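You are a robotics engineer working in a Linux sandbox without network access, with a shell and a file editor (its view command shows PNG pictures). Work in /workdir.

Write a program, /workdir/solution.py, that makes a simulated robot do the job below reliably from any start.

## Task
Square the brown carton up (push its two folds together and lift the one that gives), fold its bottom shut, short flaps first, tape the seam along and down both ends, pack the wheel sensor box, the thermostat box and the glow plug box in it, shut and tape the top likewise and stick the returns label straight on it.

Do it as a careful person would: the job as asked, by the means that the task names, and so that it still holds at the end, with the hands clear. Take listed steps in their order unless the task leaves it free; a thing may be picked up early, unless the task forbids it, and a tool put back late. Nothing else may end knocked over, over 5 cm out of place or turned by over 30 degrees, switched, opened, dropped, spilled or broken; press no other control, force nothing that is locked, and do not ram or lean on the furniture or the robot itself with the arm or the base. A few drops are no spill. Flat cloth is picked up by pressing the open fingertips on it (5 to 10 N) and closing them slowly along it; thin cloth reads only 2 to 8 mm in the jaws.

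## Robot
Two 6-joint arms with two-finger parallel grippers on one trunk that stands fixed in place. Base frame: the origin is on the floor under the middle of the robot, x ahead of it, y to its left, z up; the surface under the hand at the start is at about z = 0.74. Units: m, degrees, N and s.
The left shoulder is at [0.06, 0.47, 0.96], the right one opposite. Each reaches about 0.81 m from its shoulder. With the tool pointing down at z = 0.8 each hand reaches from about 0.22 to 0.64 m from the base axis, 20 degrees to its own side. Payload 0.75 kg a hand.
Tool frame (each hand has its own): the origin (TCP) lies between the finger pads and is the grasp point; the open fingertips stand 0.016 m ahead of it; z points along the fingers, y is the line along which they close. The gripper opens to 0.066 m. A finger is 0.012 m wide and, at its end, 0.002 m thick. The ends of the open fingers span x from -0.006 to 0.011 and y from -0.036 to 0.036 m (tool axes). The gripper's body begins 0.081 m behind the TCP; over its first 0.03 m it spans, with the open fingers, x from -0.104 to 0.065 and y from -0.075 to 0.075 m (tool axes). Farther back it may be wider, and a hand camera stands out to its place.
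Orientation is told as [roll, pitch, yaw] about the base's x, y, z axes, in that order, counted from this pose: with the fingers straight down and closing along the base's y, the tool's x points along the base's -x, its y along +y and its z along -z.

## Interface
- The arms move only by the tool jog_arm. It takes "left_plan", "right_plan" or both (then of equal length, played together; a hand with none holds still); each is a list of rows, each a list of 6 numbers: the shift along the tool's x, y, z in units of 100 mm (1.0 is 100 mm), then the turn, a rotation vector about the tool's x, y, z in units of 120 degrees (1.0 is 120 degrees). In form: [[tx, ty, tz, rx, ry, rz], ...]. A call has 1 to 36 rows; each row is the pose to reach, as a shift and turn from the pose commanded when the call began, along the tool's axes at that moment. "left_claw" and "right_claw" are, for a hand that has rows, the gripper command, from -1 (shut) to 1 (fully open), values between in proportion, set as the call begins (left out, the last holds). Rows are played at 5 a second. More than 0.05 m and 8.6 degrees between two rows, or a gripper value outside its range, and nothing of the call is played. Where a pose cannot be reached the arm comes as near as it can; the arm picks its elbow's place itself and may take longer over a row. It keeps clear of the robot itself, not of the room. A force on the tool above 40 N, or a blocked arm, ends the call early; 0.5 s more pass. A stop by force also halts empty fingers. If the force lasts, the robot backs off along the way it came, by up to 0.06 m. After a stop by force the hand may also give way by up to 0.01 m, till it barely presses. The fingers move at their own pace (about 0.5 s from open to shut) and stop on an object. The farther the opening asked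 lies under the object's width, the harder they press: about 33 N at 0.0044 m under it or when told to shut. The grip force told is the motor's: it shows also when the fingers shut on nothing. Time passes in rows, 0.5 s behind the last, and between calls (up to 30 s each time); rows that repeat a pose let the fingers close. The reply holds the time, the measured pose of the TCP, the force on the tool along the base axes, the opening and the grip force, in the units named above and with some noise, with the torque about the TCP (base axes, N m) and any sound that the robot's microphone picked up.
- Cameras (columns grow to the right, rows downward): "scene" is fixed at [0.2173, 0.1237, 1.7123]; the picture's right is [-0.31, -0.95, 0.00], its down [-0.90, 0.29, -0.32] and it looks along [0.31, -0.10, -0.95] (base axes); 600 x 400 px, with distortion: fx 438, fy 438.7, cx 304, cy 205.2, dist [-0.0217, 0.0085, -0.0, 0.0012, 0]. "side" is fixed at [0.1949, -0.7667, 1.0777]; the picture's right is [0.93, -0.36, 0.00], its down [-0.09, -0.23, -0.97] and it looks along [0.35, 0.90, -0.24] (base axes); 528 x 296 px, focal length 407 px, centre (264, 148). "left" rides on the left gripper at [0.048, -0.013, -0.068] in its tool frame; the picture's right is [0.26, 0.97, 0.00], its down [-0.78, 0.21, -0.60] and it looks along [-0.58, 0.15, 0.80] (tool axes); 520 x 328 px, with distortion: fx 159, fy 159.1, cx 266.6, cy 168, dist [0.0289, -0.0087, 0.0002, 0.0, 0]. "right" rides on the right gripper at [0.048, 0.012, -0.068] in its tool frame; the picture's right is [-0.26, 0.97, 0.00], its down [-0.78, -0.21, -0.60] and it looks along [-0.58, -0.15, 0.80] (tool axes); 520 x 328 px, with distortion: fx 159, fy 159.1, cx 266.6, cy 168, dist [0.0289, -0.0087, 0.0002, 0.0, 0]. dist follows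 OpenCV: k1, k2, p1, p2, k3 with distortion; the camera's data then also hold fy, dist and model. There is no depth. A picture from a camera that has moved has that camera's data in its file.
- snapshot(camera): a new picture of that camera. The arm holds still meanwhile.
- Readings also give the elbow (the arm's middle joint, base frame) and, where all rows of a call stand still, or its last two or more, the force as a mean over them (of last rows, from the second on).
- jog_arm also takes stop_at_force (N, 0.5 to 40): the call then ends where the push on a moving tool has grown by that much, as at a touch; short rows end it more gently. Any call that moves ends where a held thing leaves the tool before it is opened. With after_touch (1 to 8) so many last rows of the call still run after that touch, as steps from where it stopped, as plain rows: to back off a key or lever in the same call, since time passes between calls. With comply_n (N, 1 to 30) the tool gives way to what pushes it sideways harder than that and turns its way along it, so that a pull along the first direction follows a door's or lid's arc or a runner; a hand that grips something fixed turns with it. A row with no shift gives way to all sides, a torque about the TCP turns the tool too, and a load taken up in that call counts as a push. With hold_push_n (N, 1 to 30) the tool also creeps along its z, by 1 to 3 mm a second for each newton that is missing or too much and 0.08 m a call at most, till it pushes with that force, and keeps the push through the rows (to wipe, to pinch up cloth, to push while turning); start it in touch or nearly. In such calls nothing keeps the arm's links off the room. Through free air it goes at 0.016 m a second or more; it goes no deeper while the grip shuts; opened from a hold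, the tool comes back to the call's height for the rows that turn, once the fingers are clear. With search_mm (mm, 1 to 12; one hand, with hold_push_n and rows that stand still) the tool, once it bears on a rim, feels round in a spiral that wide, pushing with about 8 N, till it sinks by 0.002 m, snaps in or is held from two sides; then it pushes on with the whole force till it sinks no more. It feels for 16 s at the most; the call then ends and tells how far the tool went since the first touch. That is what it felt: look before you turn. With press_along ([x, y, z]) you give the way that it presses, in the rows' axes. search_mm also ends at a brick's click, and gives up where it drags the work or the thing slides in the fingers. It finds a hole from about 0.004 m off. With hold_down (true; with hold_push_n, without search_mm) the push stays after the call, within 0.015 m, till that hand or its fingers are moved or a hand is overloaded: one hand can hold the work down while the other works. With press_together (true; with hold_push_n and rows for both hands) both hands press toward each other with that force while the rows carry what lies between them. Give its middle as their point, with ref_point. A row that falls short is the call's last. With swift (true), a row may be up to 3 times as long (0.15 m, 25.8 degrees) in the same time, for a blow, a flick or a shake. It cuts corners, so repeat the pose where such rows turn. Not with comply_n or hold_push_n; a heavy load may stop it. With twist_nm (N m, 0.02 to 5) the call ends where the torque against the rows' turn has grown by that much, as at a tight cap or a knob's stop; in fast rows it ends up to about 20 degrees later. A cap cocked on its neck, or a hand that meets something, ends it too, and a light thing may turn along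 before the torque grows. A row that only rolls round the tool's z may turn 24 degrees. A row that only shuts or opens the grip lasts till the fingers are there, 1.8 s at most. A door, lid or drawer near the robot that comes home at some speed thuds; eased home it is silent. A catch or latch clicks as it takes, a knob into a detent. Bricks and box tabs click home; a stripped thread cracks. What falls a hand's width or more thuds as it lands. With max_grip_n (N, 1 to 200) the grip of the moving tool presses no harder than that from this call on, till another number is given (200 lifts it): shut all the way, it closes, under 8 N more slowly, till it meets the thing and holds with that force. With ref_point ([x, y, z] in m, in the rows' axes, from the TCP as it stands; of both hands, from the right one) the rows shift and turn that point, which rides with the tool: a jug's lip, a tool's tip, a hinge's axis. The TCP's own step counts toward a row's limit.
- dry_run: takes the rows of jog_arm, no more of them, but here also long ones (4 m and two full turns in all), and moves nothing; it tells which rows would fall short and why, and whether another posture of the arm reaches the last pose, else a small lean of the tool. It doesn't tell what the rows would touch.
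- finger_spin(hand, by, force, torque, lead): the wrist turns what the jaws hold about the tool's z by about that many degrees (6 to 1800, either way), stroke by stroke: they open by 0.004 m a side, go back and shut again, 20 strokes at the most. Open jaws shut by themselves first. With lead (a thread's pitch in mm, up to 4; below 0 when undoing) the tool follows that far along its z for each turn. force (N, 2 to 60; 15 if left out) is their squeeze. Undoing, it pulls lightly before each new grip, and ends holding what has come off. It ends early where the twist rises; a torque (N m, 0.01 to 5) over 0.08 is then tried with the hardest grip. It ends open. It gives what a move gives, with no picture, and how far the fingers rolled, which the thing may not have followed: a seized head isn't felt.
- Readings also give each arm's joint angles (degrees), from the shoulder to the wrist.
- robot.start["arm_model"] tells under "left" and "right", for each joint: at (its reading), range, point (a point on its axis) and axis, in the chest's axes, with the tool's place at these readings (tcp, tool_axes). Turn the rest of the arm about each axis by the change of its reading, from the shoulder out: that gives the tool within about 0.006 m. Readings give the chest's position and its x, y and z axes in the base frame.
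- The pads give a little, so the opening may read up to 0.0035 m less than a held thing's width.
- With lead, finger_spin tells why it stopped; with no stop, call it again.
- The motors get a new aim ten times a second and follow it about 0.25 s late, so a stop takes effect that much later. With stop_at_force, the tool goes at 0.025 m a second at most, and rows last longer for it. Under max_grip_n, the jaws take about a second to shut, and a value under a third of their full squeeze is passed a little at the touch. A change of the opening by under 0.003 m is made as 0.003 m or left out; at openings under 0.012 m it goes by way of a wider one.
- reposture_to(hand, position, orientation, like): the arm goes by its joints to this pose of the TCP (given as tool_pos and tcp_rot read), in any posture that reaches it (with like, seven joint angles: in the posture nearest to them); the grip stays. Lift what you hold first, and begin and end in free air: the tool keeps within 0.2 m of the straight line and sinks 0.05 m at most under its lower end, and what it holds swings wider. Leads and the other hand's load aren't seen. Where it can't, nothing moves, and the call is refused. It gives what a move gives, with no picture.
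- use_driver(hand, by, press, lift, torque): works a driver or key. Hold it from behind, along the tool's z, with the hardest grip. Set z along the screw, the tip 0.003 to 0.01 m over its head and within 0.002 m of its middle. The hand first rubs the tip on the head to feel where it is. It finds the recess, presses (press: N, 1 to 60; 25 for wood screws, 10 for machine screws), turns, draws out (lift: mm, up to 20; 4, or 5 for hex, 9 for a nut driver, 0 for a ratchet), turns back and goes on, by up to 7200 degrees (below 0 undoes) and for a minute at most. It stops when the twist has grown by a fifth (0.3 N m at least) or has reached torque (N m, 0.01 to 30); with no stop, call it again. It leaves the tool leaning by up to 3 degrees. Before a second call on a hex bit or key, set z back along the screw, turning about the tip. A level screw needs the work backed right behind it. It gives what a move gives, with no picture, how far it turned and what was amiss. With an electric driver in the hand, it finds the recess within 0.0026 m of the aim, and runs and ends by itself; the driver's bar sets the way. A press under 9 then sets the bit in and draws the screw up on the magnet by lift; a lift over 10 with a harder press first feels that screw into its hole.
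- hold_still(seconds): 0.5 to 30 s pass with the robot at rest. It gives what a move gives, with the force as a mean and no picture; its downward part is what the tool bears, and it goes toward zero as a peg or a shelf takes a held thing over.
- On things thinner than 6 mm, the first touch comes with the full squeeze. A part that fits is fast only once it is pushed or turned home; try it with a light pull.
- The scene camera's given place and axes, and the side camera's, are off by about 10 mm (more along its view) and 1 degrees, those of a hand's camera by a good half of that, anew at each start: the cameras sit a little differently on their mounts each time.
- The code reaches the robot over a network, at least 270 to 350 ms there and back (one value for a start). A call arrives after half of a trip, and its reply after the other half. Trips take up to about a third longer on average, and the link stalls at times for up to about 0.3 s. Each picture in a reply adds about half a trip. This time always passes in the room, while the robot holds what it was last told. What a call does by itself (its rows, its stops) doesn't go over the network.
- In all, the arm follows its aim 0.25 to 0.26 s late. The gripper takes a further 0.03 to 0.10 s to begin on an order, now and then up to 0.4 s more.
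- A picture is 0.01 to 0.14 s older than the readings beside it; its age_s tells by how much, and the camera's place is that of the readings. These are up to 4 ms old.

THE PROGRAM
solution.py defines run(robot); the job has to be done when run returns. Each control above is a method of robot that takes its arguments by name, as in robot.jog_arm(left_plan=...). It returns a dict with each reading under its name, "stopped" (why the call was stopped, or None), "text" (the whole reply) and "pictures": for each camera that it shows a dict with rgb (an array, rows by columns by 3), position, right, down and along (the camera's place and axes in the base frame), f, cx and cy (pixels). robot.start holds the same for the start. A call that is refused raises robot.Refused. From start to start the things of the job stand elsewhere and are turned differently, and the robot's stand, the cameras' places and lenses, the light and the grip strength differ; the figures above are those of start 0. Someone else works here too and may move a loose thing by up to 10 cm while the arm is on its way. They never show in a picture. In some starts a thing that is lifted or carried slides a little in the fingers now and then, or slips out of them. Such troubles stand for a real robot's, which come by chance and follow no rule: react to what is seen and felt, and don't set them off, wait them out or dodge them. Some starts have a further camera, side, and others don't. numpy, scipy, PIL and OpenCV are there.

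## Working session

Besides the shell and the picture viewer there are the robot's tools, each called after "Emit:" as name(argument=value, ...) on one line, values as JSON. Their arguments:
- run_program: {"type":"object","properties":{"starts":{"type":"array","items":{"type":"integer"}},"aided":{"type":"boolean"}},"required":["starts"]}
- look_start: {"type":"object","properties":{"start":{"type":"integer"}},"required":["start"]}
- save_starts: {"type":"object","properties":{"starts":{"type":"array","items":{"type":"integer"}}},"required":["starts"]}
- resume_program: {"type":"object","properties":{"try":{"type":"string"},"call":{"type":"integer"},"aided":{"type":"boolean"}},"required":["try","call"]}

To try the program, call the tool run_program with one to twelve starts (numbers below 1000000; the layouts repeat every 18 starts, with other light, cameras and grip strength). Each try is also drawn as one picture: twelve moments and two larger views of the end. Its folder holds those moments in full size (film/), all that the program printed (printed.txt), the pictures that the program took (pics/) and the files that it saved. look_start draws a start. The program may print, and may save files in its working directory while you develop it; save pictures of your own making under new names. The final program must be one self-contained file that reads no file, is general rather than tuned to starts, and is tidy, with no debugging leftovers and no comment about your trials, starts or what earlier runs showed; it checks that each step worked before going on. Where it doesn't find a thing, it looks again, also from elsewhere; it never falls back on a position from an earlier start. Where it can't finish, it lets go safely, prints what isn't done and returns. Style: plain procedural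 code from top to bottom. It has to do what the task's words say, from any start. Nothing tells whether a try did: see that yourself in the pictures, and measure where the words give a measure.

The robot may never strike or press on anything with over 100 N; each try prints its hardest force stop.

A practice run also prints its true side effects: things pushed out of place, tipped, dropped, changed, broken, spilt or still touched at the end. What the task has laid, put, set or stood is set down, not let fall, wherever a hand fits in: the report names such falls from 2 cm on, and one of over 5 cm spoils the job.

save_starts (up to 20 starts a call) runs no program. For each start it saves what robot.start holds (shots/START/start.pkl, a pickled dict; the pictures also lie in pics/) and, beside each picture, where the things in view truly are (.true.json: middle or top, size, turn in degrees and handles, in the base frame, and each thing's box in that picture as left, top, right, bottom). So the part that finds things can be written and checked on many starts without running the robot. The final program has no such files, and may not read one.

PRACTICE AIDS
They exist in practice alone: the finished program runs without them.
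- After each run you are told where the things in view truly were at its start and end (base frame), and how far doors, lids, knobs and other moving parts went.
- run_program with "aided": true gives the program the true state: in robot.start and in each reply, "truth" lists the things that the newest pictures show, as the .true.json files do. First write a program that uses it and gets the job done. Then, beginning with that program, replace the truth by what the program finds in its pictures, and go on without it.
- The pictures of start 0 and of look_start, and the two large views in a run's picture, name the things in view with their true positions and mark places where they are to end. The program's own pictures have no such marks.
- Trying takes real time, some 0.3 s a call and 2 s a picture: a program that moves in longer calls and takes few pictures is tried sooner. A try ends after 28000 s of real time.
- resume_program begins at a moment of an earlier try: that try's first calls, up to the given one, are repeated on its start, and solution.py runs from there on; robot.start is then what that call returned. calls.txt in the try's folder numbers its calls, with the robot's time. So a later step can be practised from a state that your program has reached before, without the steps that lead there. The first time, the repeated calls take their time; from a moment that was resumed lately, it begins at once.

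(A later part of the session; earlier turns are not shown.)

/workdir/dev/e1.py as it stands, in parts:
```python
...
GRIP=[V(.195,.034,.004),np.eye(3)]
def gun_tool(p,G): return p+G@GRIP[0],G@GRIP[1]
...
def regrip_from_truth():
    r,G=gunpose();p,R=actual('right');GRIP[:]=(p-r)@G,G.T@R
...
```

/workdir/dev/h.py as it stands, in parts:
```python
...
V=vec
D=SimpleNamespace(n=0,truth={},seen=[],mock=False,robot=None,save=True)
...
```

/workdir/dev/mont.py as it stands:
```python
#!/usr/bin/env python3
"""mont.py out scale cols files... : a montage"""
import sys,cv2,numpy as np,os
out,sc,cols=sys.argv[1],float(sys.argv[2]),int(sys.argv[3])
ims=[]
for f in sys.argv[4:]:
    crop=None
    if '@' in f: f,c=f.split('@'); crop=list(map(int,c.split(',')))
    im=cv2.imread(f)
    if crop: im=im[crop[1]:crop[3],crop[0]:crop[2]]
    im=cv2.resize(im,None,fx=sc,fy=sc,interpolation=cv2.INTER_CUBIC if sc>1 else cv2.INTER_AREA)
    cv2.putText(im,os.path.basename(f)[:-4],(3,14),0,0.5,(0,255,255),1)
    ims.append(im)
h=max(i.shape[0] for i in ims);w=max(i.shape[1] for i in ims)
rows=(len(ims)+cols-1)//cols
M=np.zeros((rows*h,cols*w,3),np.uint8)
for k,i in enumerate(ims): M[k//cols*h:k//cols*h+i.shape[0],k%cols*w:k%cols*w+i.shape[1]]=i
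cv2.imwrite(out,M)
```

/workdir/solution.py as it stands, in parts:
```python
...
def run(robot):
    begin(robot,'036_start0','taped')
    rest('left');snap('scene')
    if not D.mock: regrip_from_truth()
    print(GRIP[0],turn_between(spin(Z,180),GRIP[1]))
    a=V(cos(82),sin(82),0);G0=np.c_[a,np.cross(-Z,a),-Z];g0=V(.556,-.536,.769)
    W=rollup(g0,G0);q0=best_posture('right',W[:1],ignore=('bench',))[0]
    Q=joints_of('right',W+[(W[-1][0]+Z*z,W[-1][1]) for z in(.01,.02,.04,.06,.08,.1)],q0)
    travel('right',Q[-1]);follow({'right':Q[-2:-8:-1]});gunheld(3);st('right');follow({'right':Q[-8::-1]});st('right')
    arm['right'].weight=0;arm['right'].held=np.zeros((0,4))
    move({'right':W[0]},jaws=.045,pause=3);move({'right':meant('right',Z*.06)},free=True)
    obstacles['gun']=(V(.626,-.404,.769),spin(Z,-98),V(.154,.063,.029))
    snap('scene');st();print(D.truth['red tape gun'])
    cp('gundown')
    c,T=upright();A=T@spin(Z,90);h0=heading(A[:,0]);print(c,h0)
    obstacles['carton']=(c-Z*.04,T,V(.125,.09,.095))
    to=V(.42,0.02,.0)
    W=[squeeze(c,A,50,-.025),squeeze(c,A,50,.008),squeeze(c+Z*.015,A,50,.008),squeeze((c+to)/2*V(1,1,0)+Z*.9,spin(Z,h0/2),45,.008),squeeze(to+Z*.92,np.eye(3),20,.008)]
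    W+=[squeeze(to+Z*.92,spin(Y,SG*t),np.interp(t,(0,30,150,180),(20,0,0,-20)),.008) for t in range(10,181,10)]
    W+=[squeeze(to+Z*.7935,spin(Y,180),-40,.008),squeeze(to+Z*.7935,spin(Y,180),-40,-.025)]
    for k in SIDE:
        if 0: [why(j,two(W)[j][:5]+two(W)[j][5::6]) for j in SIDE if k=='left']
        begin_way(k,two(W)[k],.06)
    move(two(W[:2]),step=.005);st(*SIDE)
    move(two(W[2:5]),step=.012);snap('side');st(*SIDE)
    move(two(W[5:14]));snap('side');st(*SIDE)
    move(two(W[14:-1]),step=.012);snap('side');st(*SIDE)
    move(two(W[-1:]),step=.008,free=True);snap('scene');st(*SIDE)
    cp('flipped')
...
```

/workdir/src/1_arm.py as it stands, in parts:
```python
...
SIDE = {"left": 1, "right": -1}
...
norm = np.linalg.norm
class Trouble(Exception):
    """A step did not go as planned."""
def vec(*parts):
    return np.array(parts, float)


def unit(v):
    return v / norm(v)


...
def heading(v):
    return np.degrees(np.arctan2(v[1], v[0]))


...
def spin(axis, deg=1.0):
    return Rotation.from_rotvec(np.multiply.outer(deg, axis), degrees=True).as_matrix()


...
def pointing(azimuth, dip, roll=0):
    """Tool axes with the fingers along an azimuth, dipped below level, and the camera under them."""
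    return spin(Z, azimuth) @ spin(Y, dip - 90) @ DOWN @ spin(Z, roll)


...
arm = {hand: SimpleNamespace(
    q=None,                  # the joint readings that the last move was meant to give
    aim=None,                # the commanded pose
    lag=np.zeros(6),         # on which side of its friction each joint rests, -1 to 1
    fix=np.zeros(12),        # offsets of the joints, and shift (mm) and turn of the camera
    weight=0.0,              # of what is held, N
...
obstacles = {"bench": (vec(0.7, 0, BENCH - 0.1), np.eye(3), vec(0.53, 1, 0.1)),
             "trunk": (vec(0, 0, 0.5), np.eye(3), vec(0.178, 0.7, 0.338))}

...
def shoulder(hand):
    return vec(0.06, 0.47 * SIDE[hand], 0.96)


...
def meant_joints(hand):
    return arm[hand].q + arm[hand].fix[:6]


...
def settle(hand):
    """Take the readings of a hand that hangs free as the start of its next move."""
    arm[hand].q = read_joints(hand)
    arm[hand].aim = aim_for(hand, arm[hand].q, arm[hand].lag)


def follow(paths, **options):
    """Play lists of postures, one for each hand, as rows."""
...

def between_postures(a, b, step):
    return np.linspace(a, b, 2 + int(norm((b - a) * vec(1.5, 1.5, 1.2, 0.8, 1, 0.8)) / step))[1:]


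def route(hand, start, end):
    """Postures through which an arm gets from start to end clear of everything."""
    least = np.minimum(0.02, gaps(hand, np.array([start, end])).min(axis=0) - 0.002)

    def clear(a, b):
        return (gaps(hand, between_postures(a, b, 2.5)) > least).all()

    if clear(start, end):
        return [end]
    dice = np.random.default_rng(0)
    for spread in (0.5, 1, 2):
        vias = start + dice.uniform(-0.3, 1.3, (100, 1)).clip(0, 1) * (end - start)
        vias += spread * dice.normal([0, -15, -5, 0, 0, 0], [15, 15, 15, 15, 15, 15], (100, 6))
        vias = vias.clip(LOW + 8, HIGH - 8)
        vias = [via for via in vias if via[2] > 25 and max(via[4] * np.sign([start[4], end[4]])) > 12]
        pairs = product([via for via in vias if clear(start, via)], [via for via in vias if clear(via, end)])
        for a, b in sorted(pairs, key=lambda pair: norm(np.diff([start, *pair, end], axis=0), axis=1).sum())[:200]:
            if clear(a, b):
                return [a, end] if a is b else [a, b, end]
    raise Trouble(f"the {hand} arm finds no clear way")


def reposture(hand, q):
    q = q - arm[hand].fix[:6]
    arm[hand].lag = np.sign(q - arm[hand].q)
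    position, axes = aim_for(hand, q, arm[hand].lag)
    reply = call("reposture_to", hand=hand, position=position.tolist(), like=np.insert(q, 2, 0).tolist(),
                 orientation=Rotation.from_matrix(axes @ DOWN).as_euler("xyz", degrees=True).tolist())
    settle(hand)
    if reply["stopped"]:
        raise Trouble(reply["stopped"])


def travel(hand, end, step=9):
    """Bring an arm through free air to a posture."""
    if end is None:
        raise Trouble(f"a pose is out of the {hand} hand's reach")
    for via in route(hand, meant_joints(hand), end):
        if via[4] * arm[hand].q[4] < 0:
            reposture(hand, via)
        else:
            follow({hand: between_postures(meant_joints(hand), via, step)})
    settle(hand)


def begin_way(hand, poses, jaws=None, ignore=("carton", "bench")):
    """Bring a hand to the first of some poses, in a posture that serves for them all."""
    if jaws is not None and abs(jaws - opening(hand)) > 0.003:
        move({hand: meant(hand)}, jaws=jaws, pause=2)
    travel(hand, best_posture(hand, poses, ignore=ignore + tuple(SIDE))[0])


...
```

Emit:
resume_program(try="036_start0", call=122, aided=true)

```text
start 0: the program crashed; ended at 383 s after 1 calls; force stops 1, the hardest at 53 N; side effects: returns gun is still touched; picture: runs/037_start0/film.png
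truly, at the start (base frame, m): brown carton middle [0.48, 0.065, 0.742], turned -90.0 degrees; wheel sensor box middle [0.374, 0.247, 0.758], turned -176.0 degrees; brown carton inside top [0.435, 0.065, 0.828], turned -90.0 degrees; thermostat box middle [0.511, 0.342, 0.76], turned -53.0 degrees; glow plug box middle [0.623, 0.282, 0.754], turned 59.0 degrees; returns label middle [0.405, -0.33, 0.815], turned -90.0 degrees; brown carton back bottom flap middle [0.386, -0.105, 0.752], turned to 0.0 degrees (shut 90.0, open 0.0); brown carton right bottom flap middle [0.39, -0.14, 0.745], turned to -0.0 degrees (shut 90.0, open 0.0); brown carton front bottom flap middle [0.386, 0.065, 0.742], turned to 0.0 degrees (shut 90.0, open 0.0); brown carton back wall middle [0.48, -0.105, 0.752], turned to 178.0 degrees (shut 90.0, open 0.0); brown carton left bottom flap middle [0.39, 0.1, 0.749], turned to 0.0 degrees (shut 90.0, open 0.0); brown carton left wall middle [0.48, 0.1, 0.749], turned to 2.0 degrees (shut 90.0, open 0.0); brown carton back top flap middle [0.574, -0.105, 0.752], turned to 0.0 degrees (shut 90.0, open 0.0); brown carton right top flap middle [0.57, -0.14, 0.745], turned to -0.0 degrees (shut 90.0, open 0.0); brown carton front top flap middle [0.574, 0.065, 0.742], turned to 0.0 degrees (shut 90.0, open 0.0); brown carton left top flap middle [0.57, 0.1, 0.749], turned to 0.0 degrees (shut 90.0, open 0.0)
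truly, at the end (base frame, m): brown carton middle [0.365, -0.119, 0.876], turned -51.0 degrees; wheel sensor box middle [0.373, 0.264, 0.758], turned -176.0 degrees; brown carton inside top [0.433, -0.065, 0.921], turned -51.0 degrees; thermostat box middle [0.511, 0.342, 0.76], turned -53.0 degrees; glow plug box middle [0.623, 0.288, 0.754], turned 59.0 degrees; returns label middle [0.405, -0.33, 0.815], turned -90.0 degrees; red tape gun middle [0.572, -0.253, 1.125], turned -66.0 degrees; brown carton right bottom flap middle [0.483, -0.127, 0.921], turned to 93.5 degrees (shut 90.0, open 0.0); brown carton right wall middle [0.51, -0.161, 0.876], turned to 89.3 degrees (shut 90.0, open 0.0); brown carton front bottom flap middle [0.399, -0.092, 0.927], turned to 90.4 degrees (shut 90.0, open 0.0); brown carton back bottom flap middle [0.469, -0.039, 0.927], turned to 90.4 degrees (shut 90.0, open 0.0); brown carton back wall middle [0.502, -0.012, 0.876], turned to 90.7 degrees (shut 90.0, open 0.0); brown carton left bottom flap middle [0.384, -0.004, 0.921], turned to 93.5 degrees (shut 90.0, open 0.0); brown carton right top flap middle [0.51, -0.161, 0.787], turned to 0.0 degrees (shut 90.0, open 0.0); label feeder middle [0.431, -0.33, 0.777], turned -90.0 degrees; brown carton left wall middle [0.358, 0.03, 0.876], turned to 89.3 degrees (shut 90.0, open 0.0)
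truly, parts that move: brown carton back bottom flap turns from 90 (shut) to 0 (open) degrees: 0 at the start, 0 to 90.4 on the way, 90.4 at the end; brown carton right bottom flap turns from 90 (shut) to 0 (open) degrees: -0 at the start, -0 to 93.5 on the way, 93.5 at the end; brown carton front bottom flap turns from 90 (shut) to 0 (open) degrees: 0 at the start, 0 to 90.4 on the way, 90.4 at the end; brown carton back wall turns from 90 (shut) to 0 (open) degrees: 178 at the start, 90.7 to 178 on the way, 90.7 at the end; brown carton left bottom flap turns from 90 (shut) to 0 (open) degrees: 0 at the start, 0 to 93.6 on the way, 93.5 at the end; brown carton left wall turns from 90 (shut) to 0 (open) degrees: 2 at the start, 2 to 89.3 on the way, 89.3 at the end; brown carton back top flap turns from 90 (shut) to 0 (open) degrees: 0 at the start, 0 to 0 on the way, 0 at the end; brown carton right top flap turns from 90 (shut) to 0 (open) degrees: -0 at the start, -0 to -0 on the way, 0 at the end
[123] ['stopped in row 19 (left hand): the force on the tool passed its limit at 53 N (the readings are from after the stop); the commanded pose is now the measured one']
Traceback (most recent call last):
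  File "solution.py", line 8, in run
    rest('left');snap('scene')
    ~~~~^^^^^^^^
  File "/workdir/src/1_arm.py", line 352, in rest
    begin_way(hand, [(vec(0.2, 0.68 * SIDE[hand], 1.0), pointing(56 * SIDE[hand], 85))])
    ~~~~~~~~~^^^^^^^^^^^^^^^^^^^^^^^^^^^^^^^^^^^^^^^^^^^^^^^^^^^^^^^^^^^^^^^^^^^^^^^^^^^
  File "/workdir/src/1_arm.py", line 347, in begin_way
    travel(hand, best_posture(hand, poses, ignore=ignore + tuple(SIDE))[0])
    ~~~~~~^^^^^^^^^^^^^^^^^^^^^^^^^^^^^^^^^^^^^^^^^^^^^^^^^^^^^^^^^^^^^^^^^
  File "/workdir/src/1_arm.py", line 339, in travel
    follow({hand: between_postures(meant_joints(hand), via, step)})
    ~~~~~~^^^^^^^^^^^^^^^^^^^^^^^^^^^^^^^^^^^^^^^^^^^^^^^^^^^^^^^^^
  File "/workdir/src/1_arm.py", line 220, in follow
    raise Trouble(reply["stopped"] or "a move fell short")
h.Trouble: stopped in row 19 (left hand): the force on the tool passed its limit at 53 N (the readings are from after the stop); the commanded pose is now the measured one
```

```bash
cd /workdir && ls runs/037_start0/film runs/037_start0; python - <<'E'
import cv2
a=cv2.imread('/workdir/runs/037_start0/film.png');print(a.shape)
h=a.shape[0];cv2.imwrite('/workdir/v/a.png',a[int(h*.55):])
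E
tail -3 runs/037_start0/calls.txt | cut -c1-600
```

```text
runs/037_start0:
calls.txt
film
film.png
pics
printed.txt
solution.py

runs/037_start0/film:
00_301s.png
01_317s.png
02_317s.png
03_336s.png
04_336s.png
05_354s.png
06_354s.png
07_377s.png
08_377s.png
09_378s.png
10_378s.png
11_383s.png
(1000, 1280, 3)
121 377.8 s snapshot
122 378.4 s snapshot
123 383.2 s jog_arm
```

View /workdir/v/a.png

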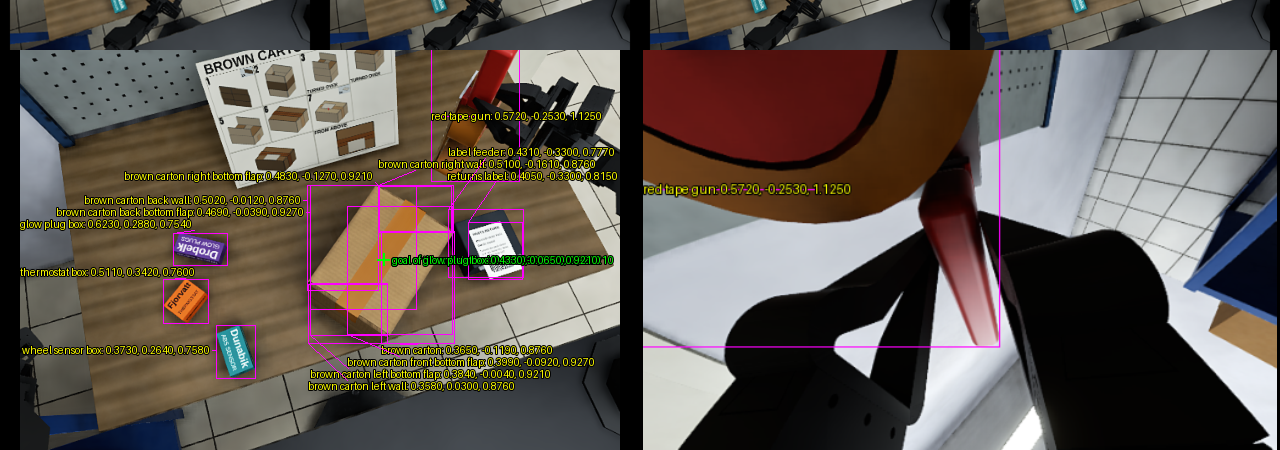

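```bash
cd /workdir && python dev/mont.py v/a.png 0.75 4 $(for s in 0 3 6 7 8 11 14 1; do ls shots/$s/pics/*side.png; done) $(for s in 0 3 6 7 8 11 14 1; do ls shots/$s/pics/*scene.png; done); python - <<'E'
import pickle
for s in range(18):
    d=pickle.load(open(f'/workdir/shots/{s}/start.pkl','rb'));p=d['pictures']['scene']
    print(s,p['position'],p['f'],d['left_tool_pos'],d['right_tool_pos'],d['chest position'])
E
```

```text
0 [0.2173 0.1237 1.7123] 438.0 [0.444, 0.3648, 0.9859] [0.3514, -0.0415, 1.0053] [0.0001, -0.0001, 0.96]
1 [0.1972 0.0649 1.7345] 452.9 [0.3858, 0.2811, 1.0021] [0.2821, -0.0646, 0.953] [-0.0002, -0.0001, 0.9599]
2 [0.1677 0.3446 2.0517] 534.8 [0.4197, 0.2818, 1.0312] [0.3517, -0.0417, 1.0192] [0.0, -0.0001, 0.96]
3 [0.0327 0.2373 2.0873] 534.8 [0.3422, 0.3274, 1.0026] [0.2885, 0.0166, 0.9504] [-0.0001, 0.0, 0.96]
4 [ 0.3412 -0.0312  1.7693] 471.8 [0.3653, 0.2912, 1.082] [0.2841, -0.0562, 0.9531] [0.0, -0.0, 0.96]
5 [0.2172 0.0813 1.7417] 458.1 [0.4158, 0.3652, 1.0575] [0.2792, -0.0801, 1.0729] [0.0001, -0.0001, 0.9599]
6 [0.275  0.1321 1.7375] 473.1 [0.3936, 0.2734, 0.9789] [0.2838, -0.0596, 1.0337] [0.0001, -0.0001, 0.9599]
7 [0.1802 0.0244 1.7907] 534.8 [0.3576, 0.276, 1.0559] [0.3469, -0.0715, 1.0202] [0.0, -0.0001, 0.9599]
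8 [ 0.1867 -0.2861  2.0827] 534.8 [0.3811, 0.3368, 0.9913] [0.3524, -0.0356, 1.0088] [0.0, -0.0, 0.9597]
9 [0.3129 0.1752 1.7519] 446.3 [0.427, 0.2634, 0.9735] [0.2892, -0.0244, 1.0532] [0.0001, -0.0001, 0.9599]
10 [ 0.3176 -0.1667  1.7432] 452.9 [0.3766, 0.2689, 0.9851] [0.2809, -0.074, 1.0563] [-0.0002, 0.0001, 0.96]
11 [0.1805 0.258  1.7713] 470.1 [0.3396, 0.245, 1.0502] [0.2888, -0.0215, 0.9521] [-0.0001, 0.0001, 0.9599]
12 [ 0.295  -0.1099  1.7556] 457.3 [0.4578, 0.3402, 1.0227] [0.2843, -0.0563, 1.0636] [0.0, 0.0001, 0.9599]
13 [0.3163 0.0207 1.7795] 447.5 [0.4364, 0.3308, 1.0048] [0.3522, -0.0303, 0.9859] [0.0, 0.0, 0.9599]
14 [0.3246 0.1999 1.7483] 483.9 [0.4471, 0.3156, 0.9854] [0.3408, -0.0952, 1.0231] [0.0002, -0.0001, 0.96]
15 [0.2837 0.2076 1.7348] 401.9 [0.3573, 0.2169, 1.0131] [0.3515, -0.0443, 1.0135] [0.0001, -0.0001, 0.9601]
16 [ 0.3602 -0.3022  1.6915] 460.2 [0.3579, 0.2164, 1.0292] [0.2848, -0.0582, 1.0447] [0.0, 0.0001, 0.9599]
17 [ 0.1761 -0.149   2.0848] 534.8 [0.4123, 0.2901, 1.0489] [0.3505, -0.0493, 1.0013] [0.0, -0.0, 0.96]
```

View /workdir/v/a.png

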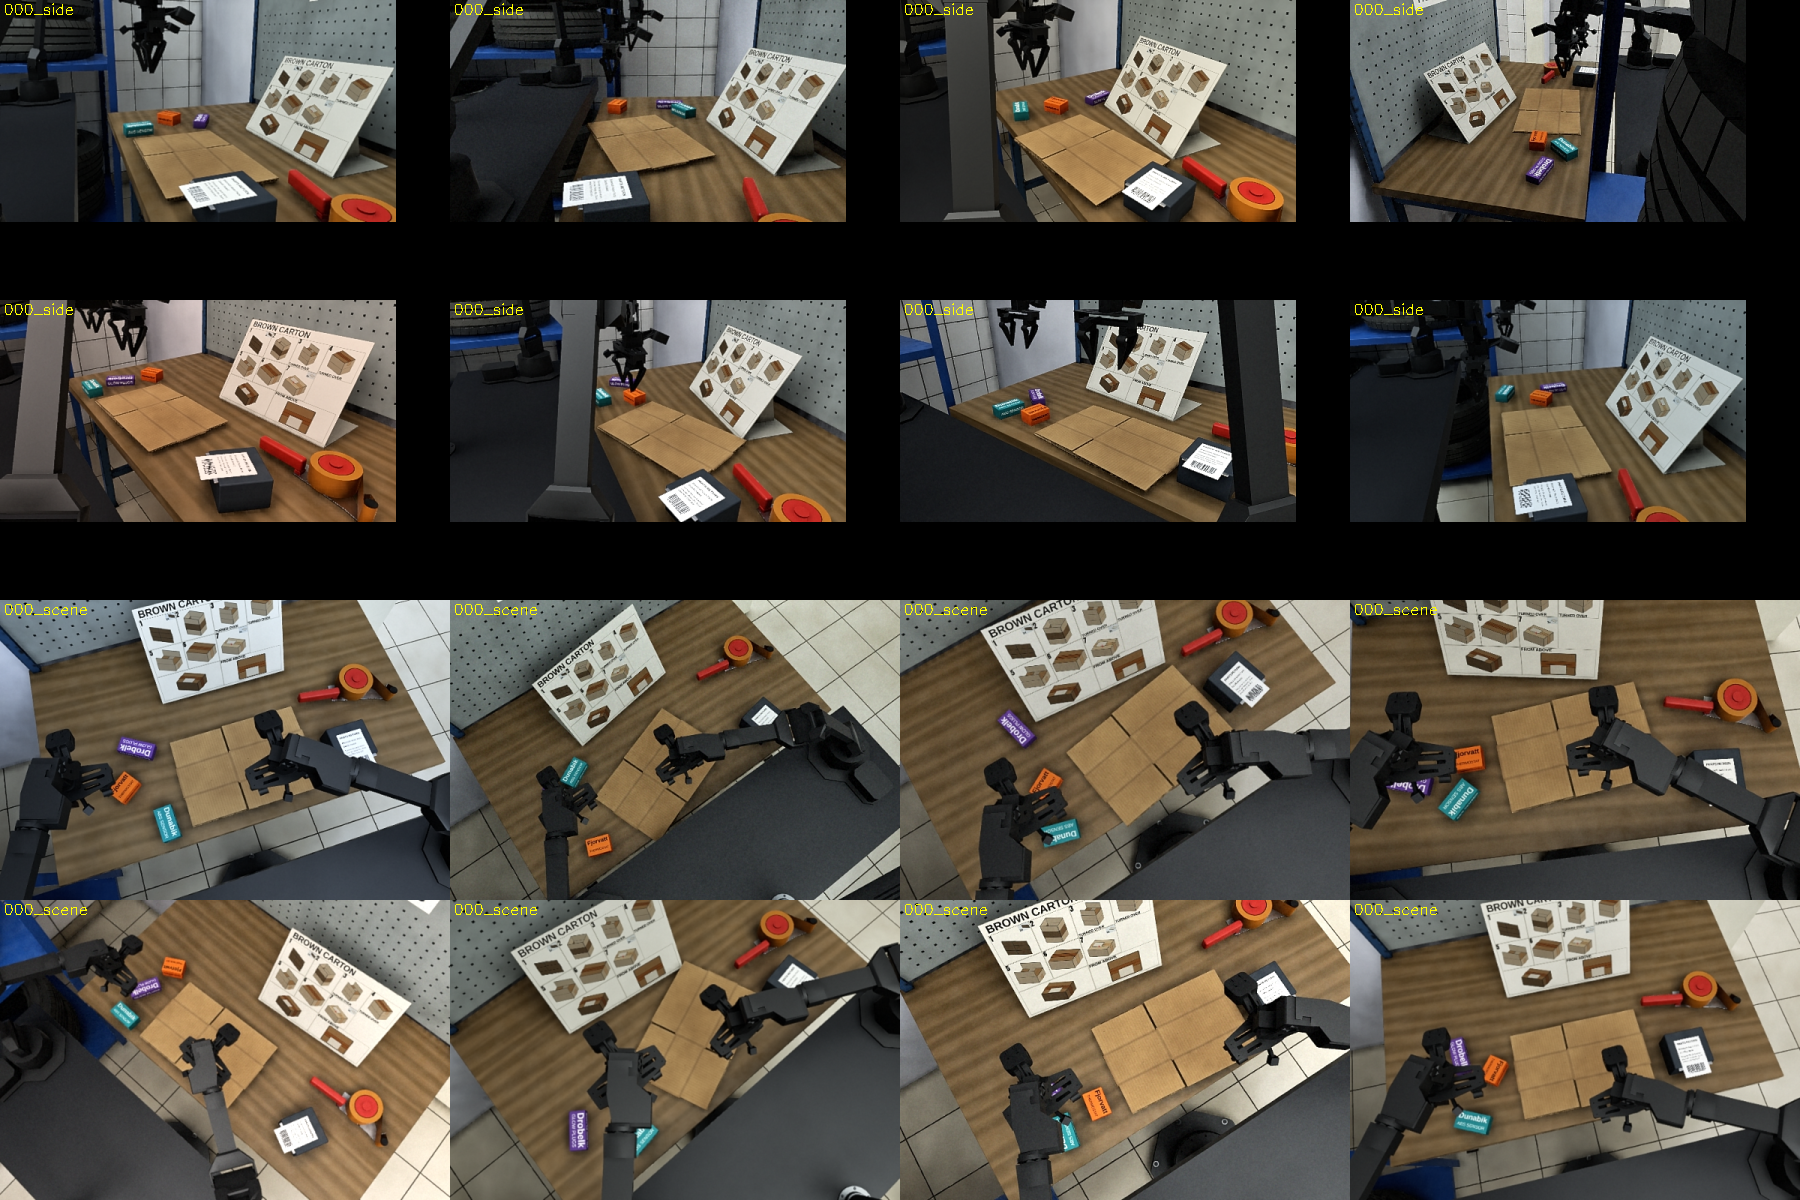

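```bash
cd /workdir && python - <<'E'
s=open('src/1_arm.py').read()
s=s.replace("[(vec(0.2, 0.68 * SIDE[hand], 1.0), pointing(56 * SIDE[hand], 85))]","[(vec(0.26, 0.47 * SIDE[hand], 1.02), pointing(0, 85))]")
s=s.replace('''vec(0.178, 0.7, 0.338))}''','''vec(0.178, 0.7, 0.338)),
             "rack": (vec(0, 0.9, 1), np.eye(3), vec(0.5, 0.3, 1))}''')
open('src/1_arm.py','w').write(s)
E
python dev/mock.py 2>&1 | tail -4
```

```text
{'name': 'red tape gun', 'centre': [0.572, -0.252, 1.127], 'size': [0.307, 0.125, 0.058], 'yaw': -65.0, 'tilt': 88, 'foot_top_z': [0.967, 1.287], 'handles': [[0.556, -0.23, 1.218]]}
== gundown @128 t=17
[ 0.4336 -0.0658  0.876 ] 38.480198248343
== flipped @138 t=51
```

Emit:
resume_program(try="036_start0", call=122, aided=true)

```text
start 0: the program crashed; ended at 386 s after 3 calls; force stops 0; side effects: returns gun is still touched; picture: runs/038_start0/film.png
truly, at the start (base frame, m): brown carton middle [0.48, 0.065, 0.742], turned -90.0 degrees; wheel sensor box middle [0.374, 0.247, 0.758], turned -176.0 degrees; brown carton inside top [0.435, 0.065, 0.828], turned -90.0 degrees; thermostat box middle [0.511, 0.342, 0.76], turned -53.0 degrees; glow plug box middle [0.623, 0.282, 0.754], turned 59.0 degrees; returns label middle [0.405, -0.33, 0.815], turned -90.0 degrees; brown carton back bottom flap middle [0.386, -0.105, 0.752], turned to 0.0 degrees (shut 90.0, open 0.0); brown carton right bottom flap middle [0.39, -0.14, 0.745], turned to -0.0 degrees (shut 90.0, open 0.0); brown carton front bottom flap middle [0.386, 0.065, 0.742], turned to 0.0 degrees (shut 90.0, open 0.0); brown carton back wall middle [0.48, -0.105, 0.752], turned to 178.0 degrees (shut 90.0, open 0.0); brown carton left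 bottom flap middle [0.39, 0.1, 0.749], turned to 0.0 degrees (shut 90.0, open 0.0); brown carton left wall middle [0.48, 0.1, 0.749], turned to 2.0 degrees (shut 90.0, open 0.0); brown carton back top flap middle [0.574, -0.105, 0.752], turned to 0.0 degrees (shut 90.0, open 0.0); brown carton right top flap middle [0.57, -0.14, 0.745], turned to -0.0 degrees (shut 90.0, open 0.0); brown carton front top flap middle [0.574, 0.065, 0.742], turned to 0.0 degrees (shut 90.0, open 0.0); brown carton left top flap middle [0.57, 0.1, 0.749], turned to 0.0 degrees (shut 90.0, open 0.0)
truly, at the end (base frame, m): brown carton middle [0.365, -0.119, 0.876], turned -51.0 degrees; wheel sensor box middle [0.373, 0.264, 0.758], turned -176.0 degrees; brown carton inside top [0.433, -0.065, 0.921], turned -51.0 degrees; thermostat box middle [0.511, 0.342, 0.76], turned -53.0 degrees; glow plug box middle [0.623, 0.288, 0.754], turned 59.0 degrees; returns label middle [0.405, -0.33, 0.815], turned -90.0 degrees; red tape gun middle [0.572, -0.252, 1.127], turned -64.0 degrees; brown carton right bottom flap middle [0.483, -0.127, 0.921], turned to 93.5 degrees (shut 90.0, open 0.0); brown carton right wall middle [0.51, -0.161, 0.876], turned to 89.3 degrees (shut 90.0, open 0.0); brown carton front bottom flap middle [0.399, -0.092, 0.927], turned to 90.4 degrees (shut 90.0, open 0.0); brown carton back bottom flap middle [0.469, -0.039, 0.927], turned to 90.4 degrees (shut 90.0, open 0.0); brown carton back wall middle [0.502, -0.012, 0.876], turned to 90.7 degrees (shut 90.0, open 0.0); brown carton left bottom flap middle [0.384, -0.004, 0.921], turned to 93.5 degrees (shut 90.0, open 0.0); brown carton right top flap middle [0.51, -0.161, 0.787], turned to 0.0 degrees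 (shut 90.0, open 0.0); label feeder middle [0.431, -0.33, 0.777], turned -90.0 degrees; brown carton left wall middle [0.358, 0.03, 0.876], turned to 89.3 degrees (shut 90.0, open 0.0)
truly, parts that move: brown carton back bottom flap turns from 90 (shut) to 0 (open) degrees: 0 at the start, 0 to 90.4 on the way, 90.4 at the end; brown carton right bottom flap turns from 90 (shut) to 0 (open) degrees: -0 at the start, -0 to 93.5 on the way, 93.5 at the end; brown carton front bottom flap turns from 90 (shut) to 0 (open) degrees: 0 at the start, 0 to 90.4 on the way, 90.4 at the end; brown carton back wall turns from 90 (shut) to 0 (open) degrees: 178 at the start, 90.7 to 178 on the way, 90.7 at the end; brown carton left bottom flap turns from 90 (shut) to 0 (open) degrees: 0 at the start, 0 to 93.5 on the way, 93.5 at the end; brown carton left wall turns from 90 (shut) to 0 (open) degrees: 2 at the start, 2 to 89.3 on the way, 89.3 at the end; brown carton back top flap turns from 90 (shut) to 0 (open) degrees: 0 at the start, 0 to 0 on the way, 0 at the end; brown carton right top flap turns from 90 (shut) to 0 (open) degrees: -0 at the start, -0 to -0 on the way, 0 at the end
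[ 0.1922  0.0381 -0.01  ] [-1.2993 -7.0694 -4.1254]
Traceback (most recent call last):
  File "solution.py", line 14, in run
    travel('right',Q[-1]);follow({'right':Q[-2:-8:-1]});gunheld(3);st('right');follow({'right':Q[-8::-1]});st('right')
    ~~~~~~^^^^^^^^^^^^^^^
  File "/workdir/src/1_arm.py", line 338, in travel
    reposture(hand, via)
    ~~~~~~~~~^^^^^^^^^^^
  File "/workdir/src/1_arm.py", line 325, in reposture
    reply = call("reposture_to", hand=hand, position=position.tolist(), like=np.insert(q, 2, 0).tolist(),
  File "/workdir/src/1_arm.py", line 100, in call
    reply = getattr(link.robot, control)(**arguments)
  File "/workdir/dev/h.py", line 15, in f
    r=getattr(D.robot,name)(**k);D.n+=1;note(r)
Refused: it found no way there; nothing moved
```

```bash
cd /workdir && python - <<'E'
s=open('src/1_arm.py').read()
i=s.index("def between_postures");j=s.index("def route")
s=s[:i]+'''def between_postures(a, b, step):
    """Postures from a to b. Where the wrist passes through straight, it alone moves."""
    stops = [a, b]
    if a[4] * b[4] < 0:
        straight = a + (b - a) * a[4] / (a[4] - b[4])
        stops[1:1] = [straight + np.eye(6)[4] * np.clip(end[4], -8, 8) for end in (a, b)]
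    return np.vstack([np.linspace(a, b, 2 + int(norm((b - a) * vec(1.5, 1.5, 1.2, 0.8, 1, 0.8)) / step))[1:]
                      for a, b in zip(stops, stops[1:])])


'''+s[j:]
i=s.index("def reposture");j=s.index("def begin_way")
s=s[:i]+'''def travel(hand, end, step=9):
    """Bring an arm through free air to a posture."""
    if end is None:
        raise Trouble(f"a pose is out of the {hand} hand's reach")
    stops = [meant_joints(hand)] + route(hand, meant_joints(hand), end)
    follow({hand: np.vstack([between_postures(a, b, step) for a, b in zip(stops, stops[1:])])})
    settle(hand)
    if abs(meant_joints(hand) - end).max() > 45:
        raise Trouble(f"the {hand} arm took another posture")


'''+s[j:]
open('src/1_arm.py','w').write(s)
s=open('solution.py').read()
s=s.replace("    if not D.mock: regrip_from_truth()\n","    if not D.mock: regrip_from_truth()\n    else: GRIP[:]=V(.1922,.0381,-.01),spin(Z,180)@spin(V(-1.3,-7,-4.1))\n").replace("    travel('right',Q[-1])","    print(Q[0],Q[12],Q[-1],arm['right'].q);travel('right',Q[-1])")
open('solution.py','w').write(s)
E
python dev/mock.py 2>&1 | tail
```

```text
[  9.5235  57.5956  50.5298   7.4842  71.4059 -78.9422] [   8.8169   15.9911  124.6634  163.5974   30.3612 -205.8013] [   8.8169    2.8275  118.6643  140.7628   13.0412 -181.5471] [ 15.8978   2.2983 108.3858 -43.2096 -37.0089  33.6462]
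MOCK [15] joint limit right [   9.   -1.  120.  142.   12. -179.]
MOCK [15] joint limit right [   9.    4.  122.  151.   15. -188.]
MOCK [15] joint limit right [   9.   16.  119.  159.   19. -196.]
MOCK [15] jump right [   9.   19.  114.  144.   11. -182.] [   9.   21.  107.  102.    6. -143.]
MOCK [15] bench right -0.016
{'name': 'red tape gun', 'centre': [0.572, -0.252, 1.127], 'size': [0.307, 0.125, 0.058], 'yaw': -65.0, 'tilt': 88, 'foot_top_z': [0.967, 1.287], 'handles': [[0.556, -0.23, 1.218]]}
== gundown @128 t=21
[ 0.4336 -0.0658  0.876 ] 38.480198248343
== flipped @137 t=56
```

```bash
cd /workdir && cat >> dev/e1.py <<'E'
def rolling(g0,G0):
    p0,R=gun_tool(g0,G0);R0=pointing(heading(-R[:,0]),90);n=unit(np.cross(Z,p0-shoulder('right')));foot=(V(0,0,.029)-GRIP[0])@GRIP[1];W=[(p0,R0)]
    for s in np.linspace(0,1,13):
        R=spin(n,-64*s)@R0@spin(Z,35*min(1,1.2*s));p=g0+Z*(.011*sin(64*s)-.029)-R@foot;W.append((p-n*(n@(p-p0)),R))
    return W
E
sed -i 's/W=rollup(g0,G0)/W=rolling(g0,G0)/' solution.py; python dev/mock.py 2>&1 | tail
```

```text
[ 0.1922  0.0381 -0.01  ] [-1.3 -7.  -4.1]
[ 11.9896  58.2192  48.9743   0.      72.8065 -74.0509] [ 11.9896  20.4576 112.1916   0.     -11.3158 -39.0509] [ 11.9896   6.5274 112.0102   0.      -2.5376 -39.0509] [ 15.8978   2.2983 108.3858 -43.2096 -37.0089  33.6462]
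MOCK [15] bench right -0.027
{'name': 'red tape gun', 'centre': [0.572, -0.252, 1.127], 'size': [0.307, 0.125, 0.058], 'yaw': -65.0, 'tilt': 88, 'foot_top_z': [0.967, 1.287], 'handles': [[0.556, -0.23, 1.218]]}
== gundown @128 t=17
[ 0.4336 -0.0658  0.876 ] 38.480198248343
== flipped @137 t=52
```

Emit:
resume_program(try="036_start0", call=122, aided=true)

```text
start 0: the program crashed; ended at 434 s after 18 calls; force stops 1, the hardest at 45 N; side effects: returns carton is still touched; returns carton right is still touched; returns carton left is still touched; returns carton front bottom is still touched; picture: runs/039_start0/film.png
truly, at the start (base frame, m): brown carton middle [0.48, 0.065, 0.742], turned -90.0 degrees; wheel sensor box middle [0.374, 0.247, 0.758], turned -176.0 degrees; brown carton inside top [0.435, 0.065, 0.828], turned -90.0 degrees; thermostat box middle [0.511, 0.342, 0.76], turned -53.0 degrees; glow plug box middle [0.623, 0.282, 0.754], turned 59.0 degrees; returns label middle [0.405, -0.33, 0.815], turned -90.0 degrees; brown carton back bottom flap middle [0.386, -0.105, 0.752], turned to 0.0 degrees (shut 90.0, open 0.0); brown carton right bottom flap middle [0.39, -0.14, 0.745], turned to -0.0 degrees (shut 90.0, open 0.0); brown carton front bottom flap middle [0.386, 0.065, 0.742], turned to 0.0 degrees (shut 90.0, open 0.0); brown carton back wall middle [0.48, -0.105, 0.752], turned to 178.0 degrees (shut 90.0, open 0.0); brown carton left bottom flap middle [0.39, 0.1, 0.749], turned to 0.0 degrees (shut 90.0, open 0.0); brown carton left wall middle [0.48, 0.1, 0.749], turned to 2.0 degrees (shut 90.0, open 0.0); brown carton back top flap middle [0.574, -0.105, 0.752], turned to 0.0 degrees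 (shut 90.0, open 0.0); brown carton right top flap middle [0.57, -0.14, 0.745], turned to -0.0 degrees (shut 90.0, open 0.0); brown carton front top flap middle [0.574, 0.065, 0.742], turned to 0.0 degrees (shut 90.0, open 0.0); brown carton left top flap middle [0.57, 0.1, 0.749], turned to 0.0 degrees (shut 90.0, open 0.0)
truly, at the end (base frame, m): brown carton middle [0.414, 0.019, 0.876], turned -88.0 degrees; wheel sensor box middle [0.373, 0.264, 0.758], turned -176.0 degrees; brown carton inside top [0.501, 0.022, 0.921], turned -88.0 degrees; thermostat box middle [0.511, 0.342, 0.76], turned -53.0 degrees; glow plug box middle [0.623, 0.288, 0.754], turned 59.0 degrees; returns label middle [0.405, -0.33, 0.815], turned -90.0 degrees; brown carton left bottom flap middle [0.497, 0.1, 0.921], turned to 93.1 degrees (shut 90.0, open 0.0); brown carton left wall middle [0.496, 0.143, 0.876], turned to 89.3 degrees (shut 90.0, open 0.0); brown carton right wall middle [0.505, -0.101, 0.876], turned to 89.3 degrees (shut 90.0, open 0.0); brown carton right bottom flap middle [0.504, -0.058, 0.921], turned to 93.0 degrees (shut 90.0, open 0.0); brown carton right top flap middle [0.505, -0.101, 0.786], turned to -0.1 degrees (shut 90.0, open 0.0); brown carton front bottom flap middle [0.457, 0.02, 0.926], turned to 90.3 degrees (shut 90.0, open 0.0); brown carton left top flap middle [0.497, 0.142, 0.786], turned to 1.3 degrees (shut 90.0, open 0.0); brown carton front top flap middle [0.409, 0.019, 0.782], turned to -7.6 degrees (shut 90.0, open 0.0); brown carton back bottom flap middle [0.544, 0.022, 0.927], turned to 90.4 degrees (shut 90.0, open 0.0); brown carton back wall middle [0.588, 0.023, 0.876], turned to 90.7 degrees (shut 90.0, open 0.0)
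truly, parts that move: brown carton back bottom flap turns from 90 (shut) to 0 (open) degrees: 0 at the start, 0 to 90.4 on the way, 90.4 at the end; brown carton right bottom flap turns from 90 (shut) to 0 (open) degrees: -0 at the start, -0 to 93.5 on the way, 93 at the end; brown carton front bottom flap turns from 90 (shut) to 0 (open) degrees: 0 at the start, 0 to 90.4 on the way, 90.3 at the end; brown carton back wall turns from 90 (shut) to 0 (open) degrees: 178 at the start, 90.7 to 178 on the way, 90.7 at the end; brown carton left bottom flap turns from 90 (shut) to 0 (open) degrees: 0 at the start, 0 to 93.5 on the way, 93.1 at the end; brown carton left wall turns from 90 (shut) to 0 (open) degrees: 2 at the start, 2 to 89.3 on the way, 89.3 at the end; brown carton back top flap turns from 90 (shut) to 0 (open) degrees: 0 at the start, 0 to 11 on the way, 11 at the end; brown carton right top flap turns from 90 (shut) to 0 (open) degrees: -0 at the start, -0.1 to -0 on the way, -0.1 at the end
[ 0.1922  0.0381 -0.01  ] [-1.2993 -7.0694 -4.1254]
[ 11.9885  58.2136  48.9824   0.      72.804  -74.0772] [ 11.9885  20.4986 112.1501   0.     -11.3154 -39.0772] [ 11.9885   6.5692 111.9744  -0.      -2.5437 -39.0772] [ 15.8978   2.2983 108.3858 -43.2096 -37.0089  33.6462]
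[126] r:e=(0,-2,2) F=(1,0,-0) o=22.0 C=(365,-119,876) y-51 t90 w=89 b:94/94/90/90 t:?/0/2/?
[127] r:e=(-0,-6,-3) F=(7,2,-9) o=21.7 C=(365,-119,876) y-51 t90 w=89 b:?/94/90/90 t:?/0/2/?
[130] C=(365,-119,876) y-51 t90 w=89 b:?/94/90/90 t:?/0/2/?
{'name': 'red tape gun', 'centre': [0.637, -0.405, 0.769], 'size': [0.307, 0.125, 0.058], 'yaw': -93.0, 'tilt': 0, 'foot_top_z': [0.74, 0.798], 'handles': [[0.625, -0.311, 0.769]]}
== gundown @130 t=397
[ 0.4336 -0.0658  0.876 ] 38.480198248343
[135] l:e=(-4,2,-6) F=(-8,12,3) o=58.9 r:e=(6,-9,-2) F=(20,-1,-2) o=59.7 C=(366,-119,876) y-52 t90 w=89 b:94/93/90/90 t:1/0/1/?
[137] l:e=(2,7,-3) F=(-6,11,2) o=58.9 r:e=(7,-11,-4) F=(8,-8,-5) o=59.7 C=(273,16,872) y-87 t88 w=89 b:93/93/90/90 t:1/0/?/1
[139] l:e=(8,10,-1) F=(3,9,-5) o=58.9 r:e=(9,-10,3) F=(1,-10,0) o=59.2 C=(319,22,888) y-90 t95 w=89 b:93/93/90/90 t:1/-0/-1/?
[140] ['stopped in row 29 (left hand): the force on the tool passed its limit at 45 N (the readings are from after the stop); the commanded pose is now the measured one']
Traceback (most recent call last):
  File "solution.py", line 33, in run
    move(two(W[14:-1]),step=.012);snap('side');st(*SIDE)
    ~~~~^^^^^^^^^^^^^^^^^^^^^^^^^
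  File "/workdir/src/1_arm.py", line 244, in move
    follow({hand: path[1:] + path[-1:] * pause for hand, path in paths.items()}, **options)
    ~~~~~~^^^^^^^^^^^^^^^^^^^^^^^^^^^^^^^^^^^^^^^^^^^^^^^^^^^^^^^^^^^^^^^^^^^^^^^^^^^^^^^^^
  File "/workdir/src/1_arm.py", line 221, in follow
    raise Trouble(reply["stopped"] or "a move fell short")
h.Trouble: stopped in row 29 (left hand): the force on the tool passed its limit at 45 N (the readings are from after the stop); the commanded pose is now the measured one
```

```bash
cd /workdir && ls runs/039_start0/film; python dev/mont.py v/a.png 1 3 runs/039_start0/s136_side.png runs/039_start0/s138_side.png runs/039_start0/film/11*
```

```text
00_378s.png
01_378s.png
02_378s.png
03_378s.png
04_385s.png
05_385s.png
06_398s.png
07_398s.png
08_421s.png
09_421s.png
10_434s.png
11_434s.png[ WARN:0@0.006] global loadsave.cpp:275 findDecoder imread_('runs/039_start0/s136_side.png'): can't open/read file: check file path/integrity
Traceback (most recent call last):
  File "/workdir/dev/mont.py", line 11, in <module>
    im=cv2.resize(im,None,fx=sc,fy=sc,interpolation=cv2.INTER_CUBIC if sc>1 else cv2.INTER_AREA)
cv2.error: OpenCV(4.12.0) /io/opencv/modules/imgproc/src/resize.cpp:4208: error: (-215:Assertion failed) !ssize.empty() in function 'resize'
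```

View /workdir/v/a.png

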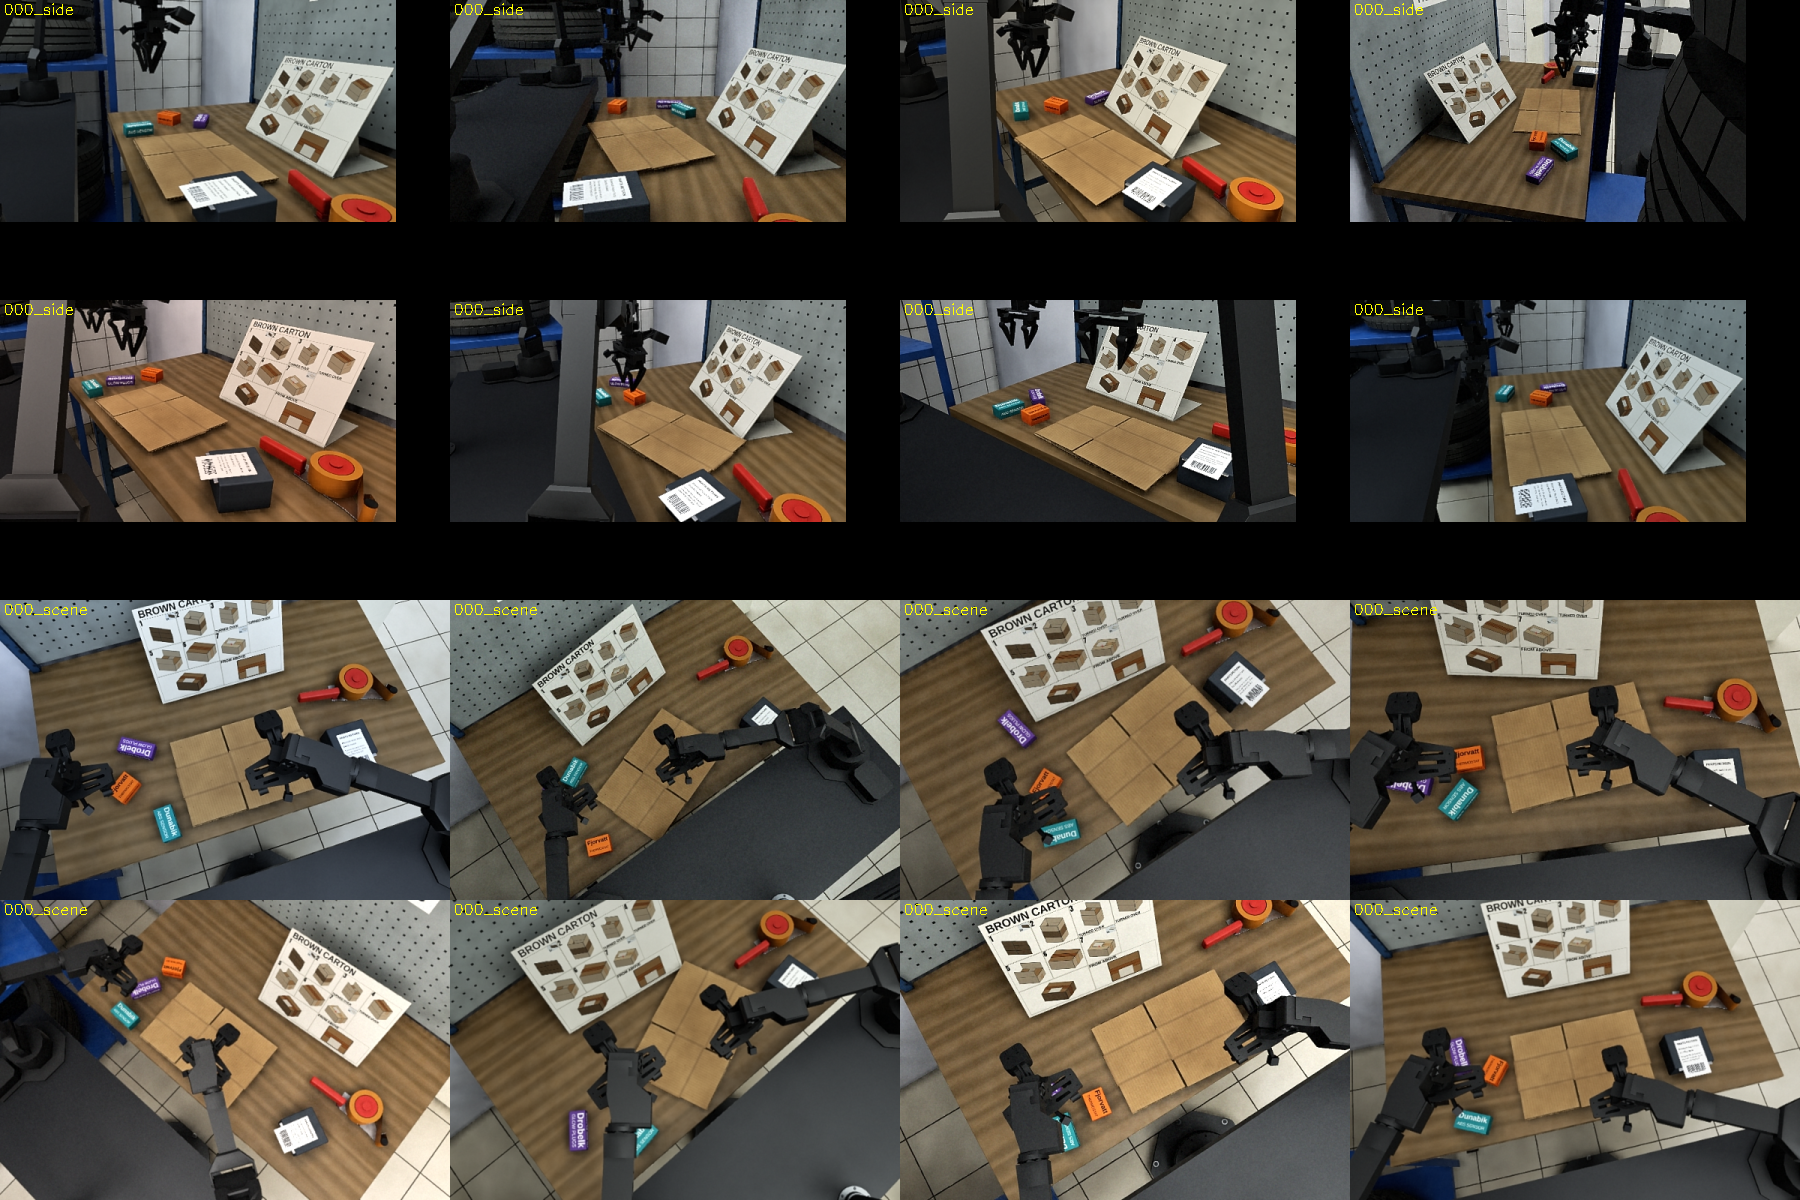

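```bash
cd /workdir && sed -i '2i import os,sys\nif os.path.exists(sys.argv[1]): os.remove(sys.argv[1])' dev/mont.py && python dev/mont.py v/a.png 1 3 runs/039_start0/s*_side.png runs/039_start0/film/11*
```

```text
(no output)
```

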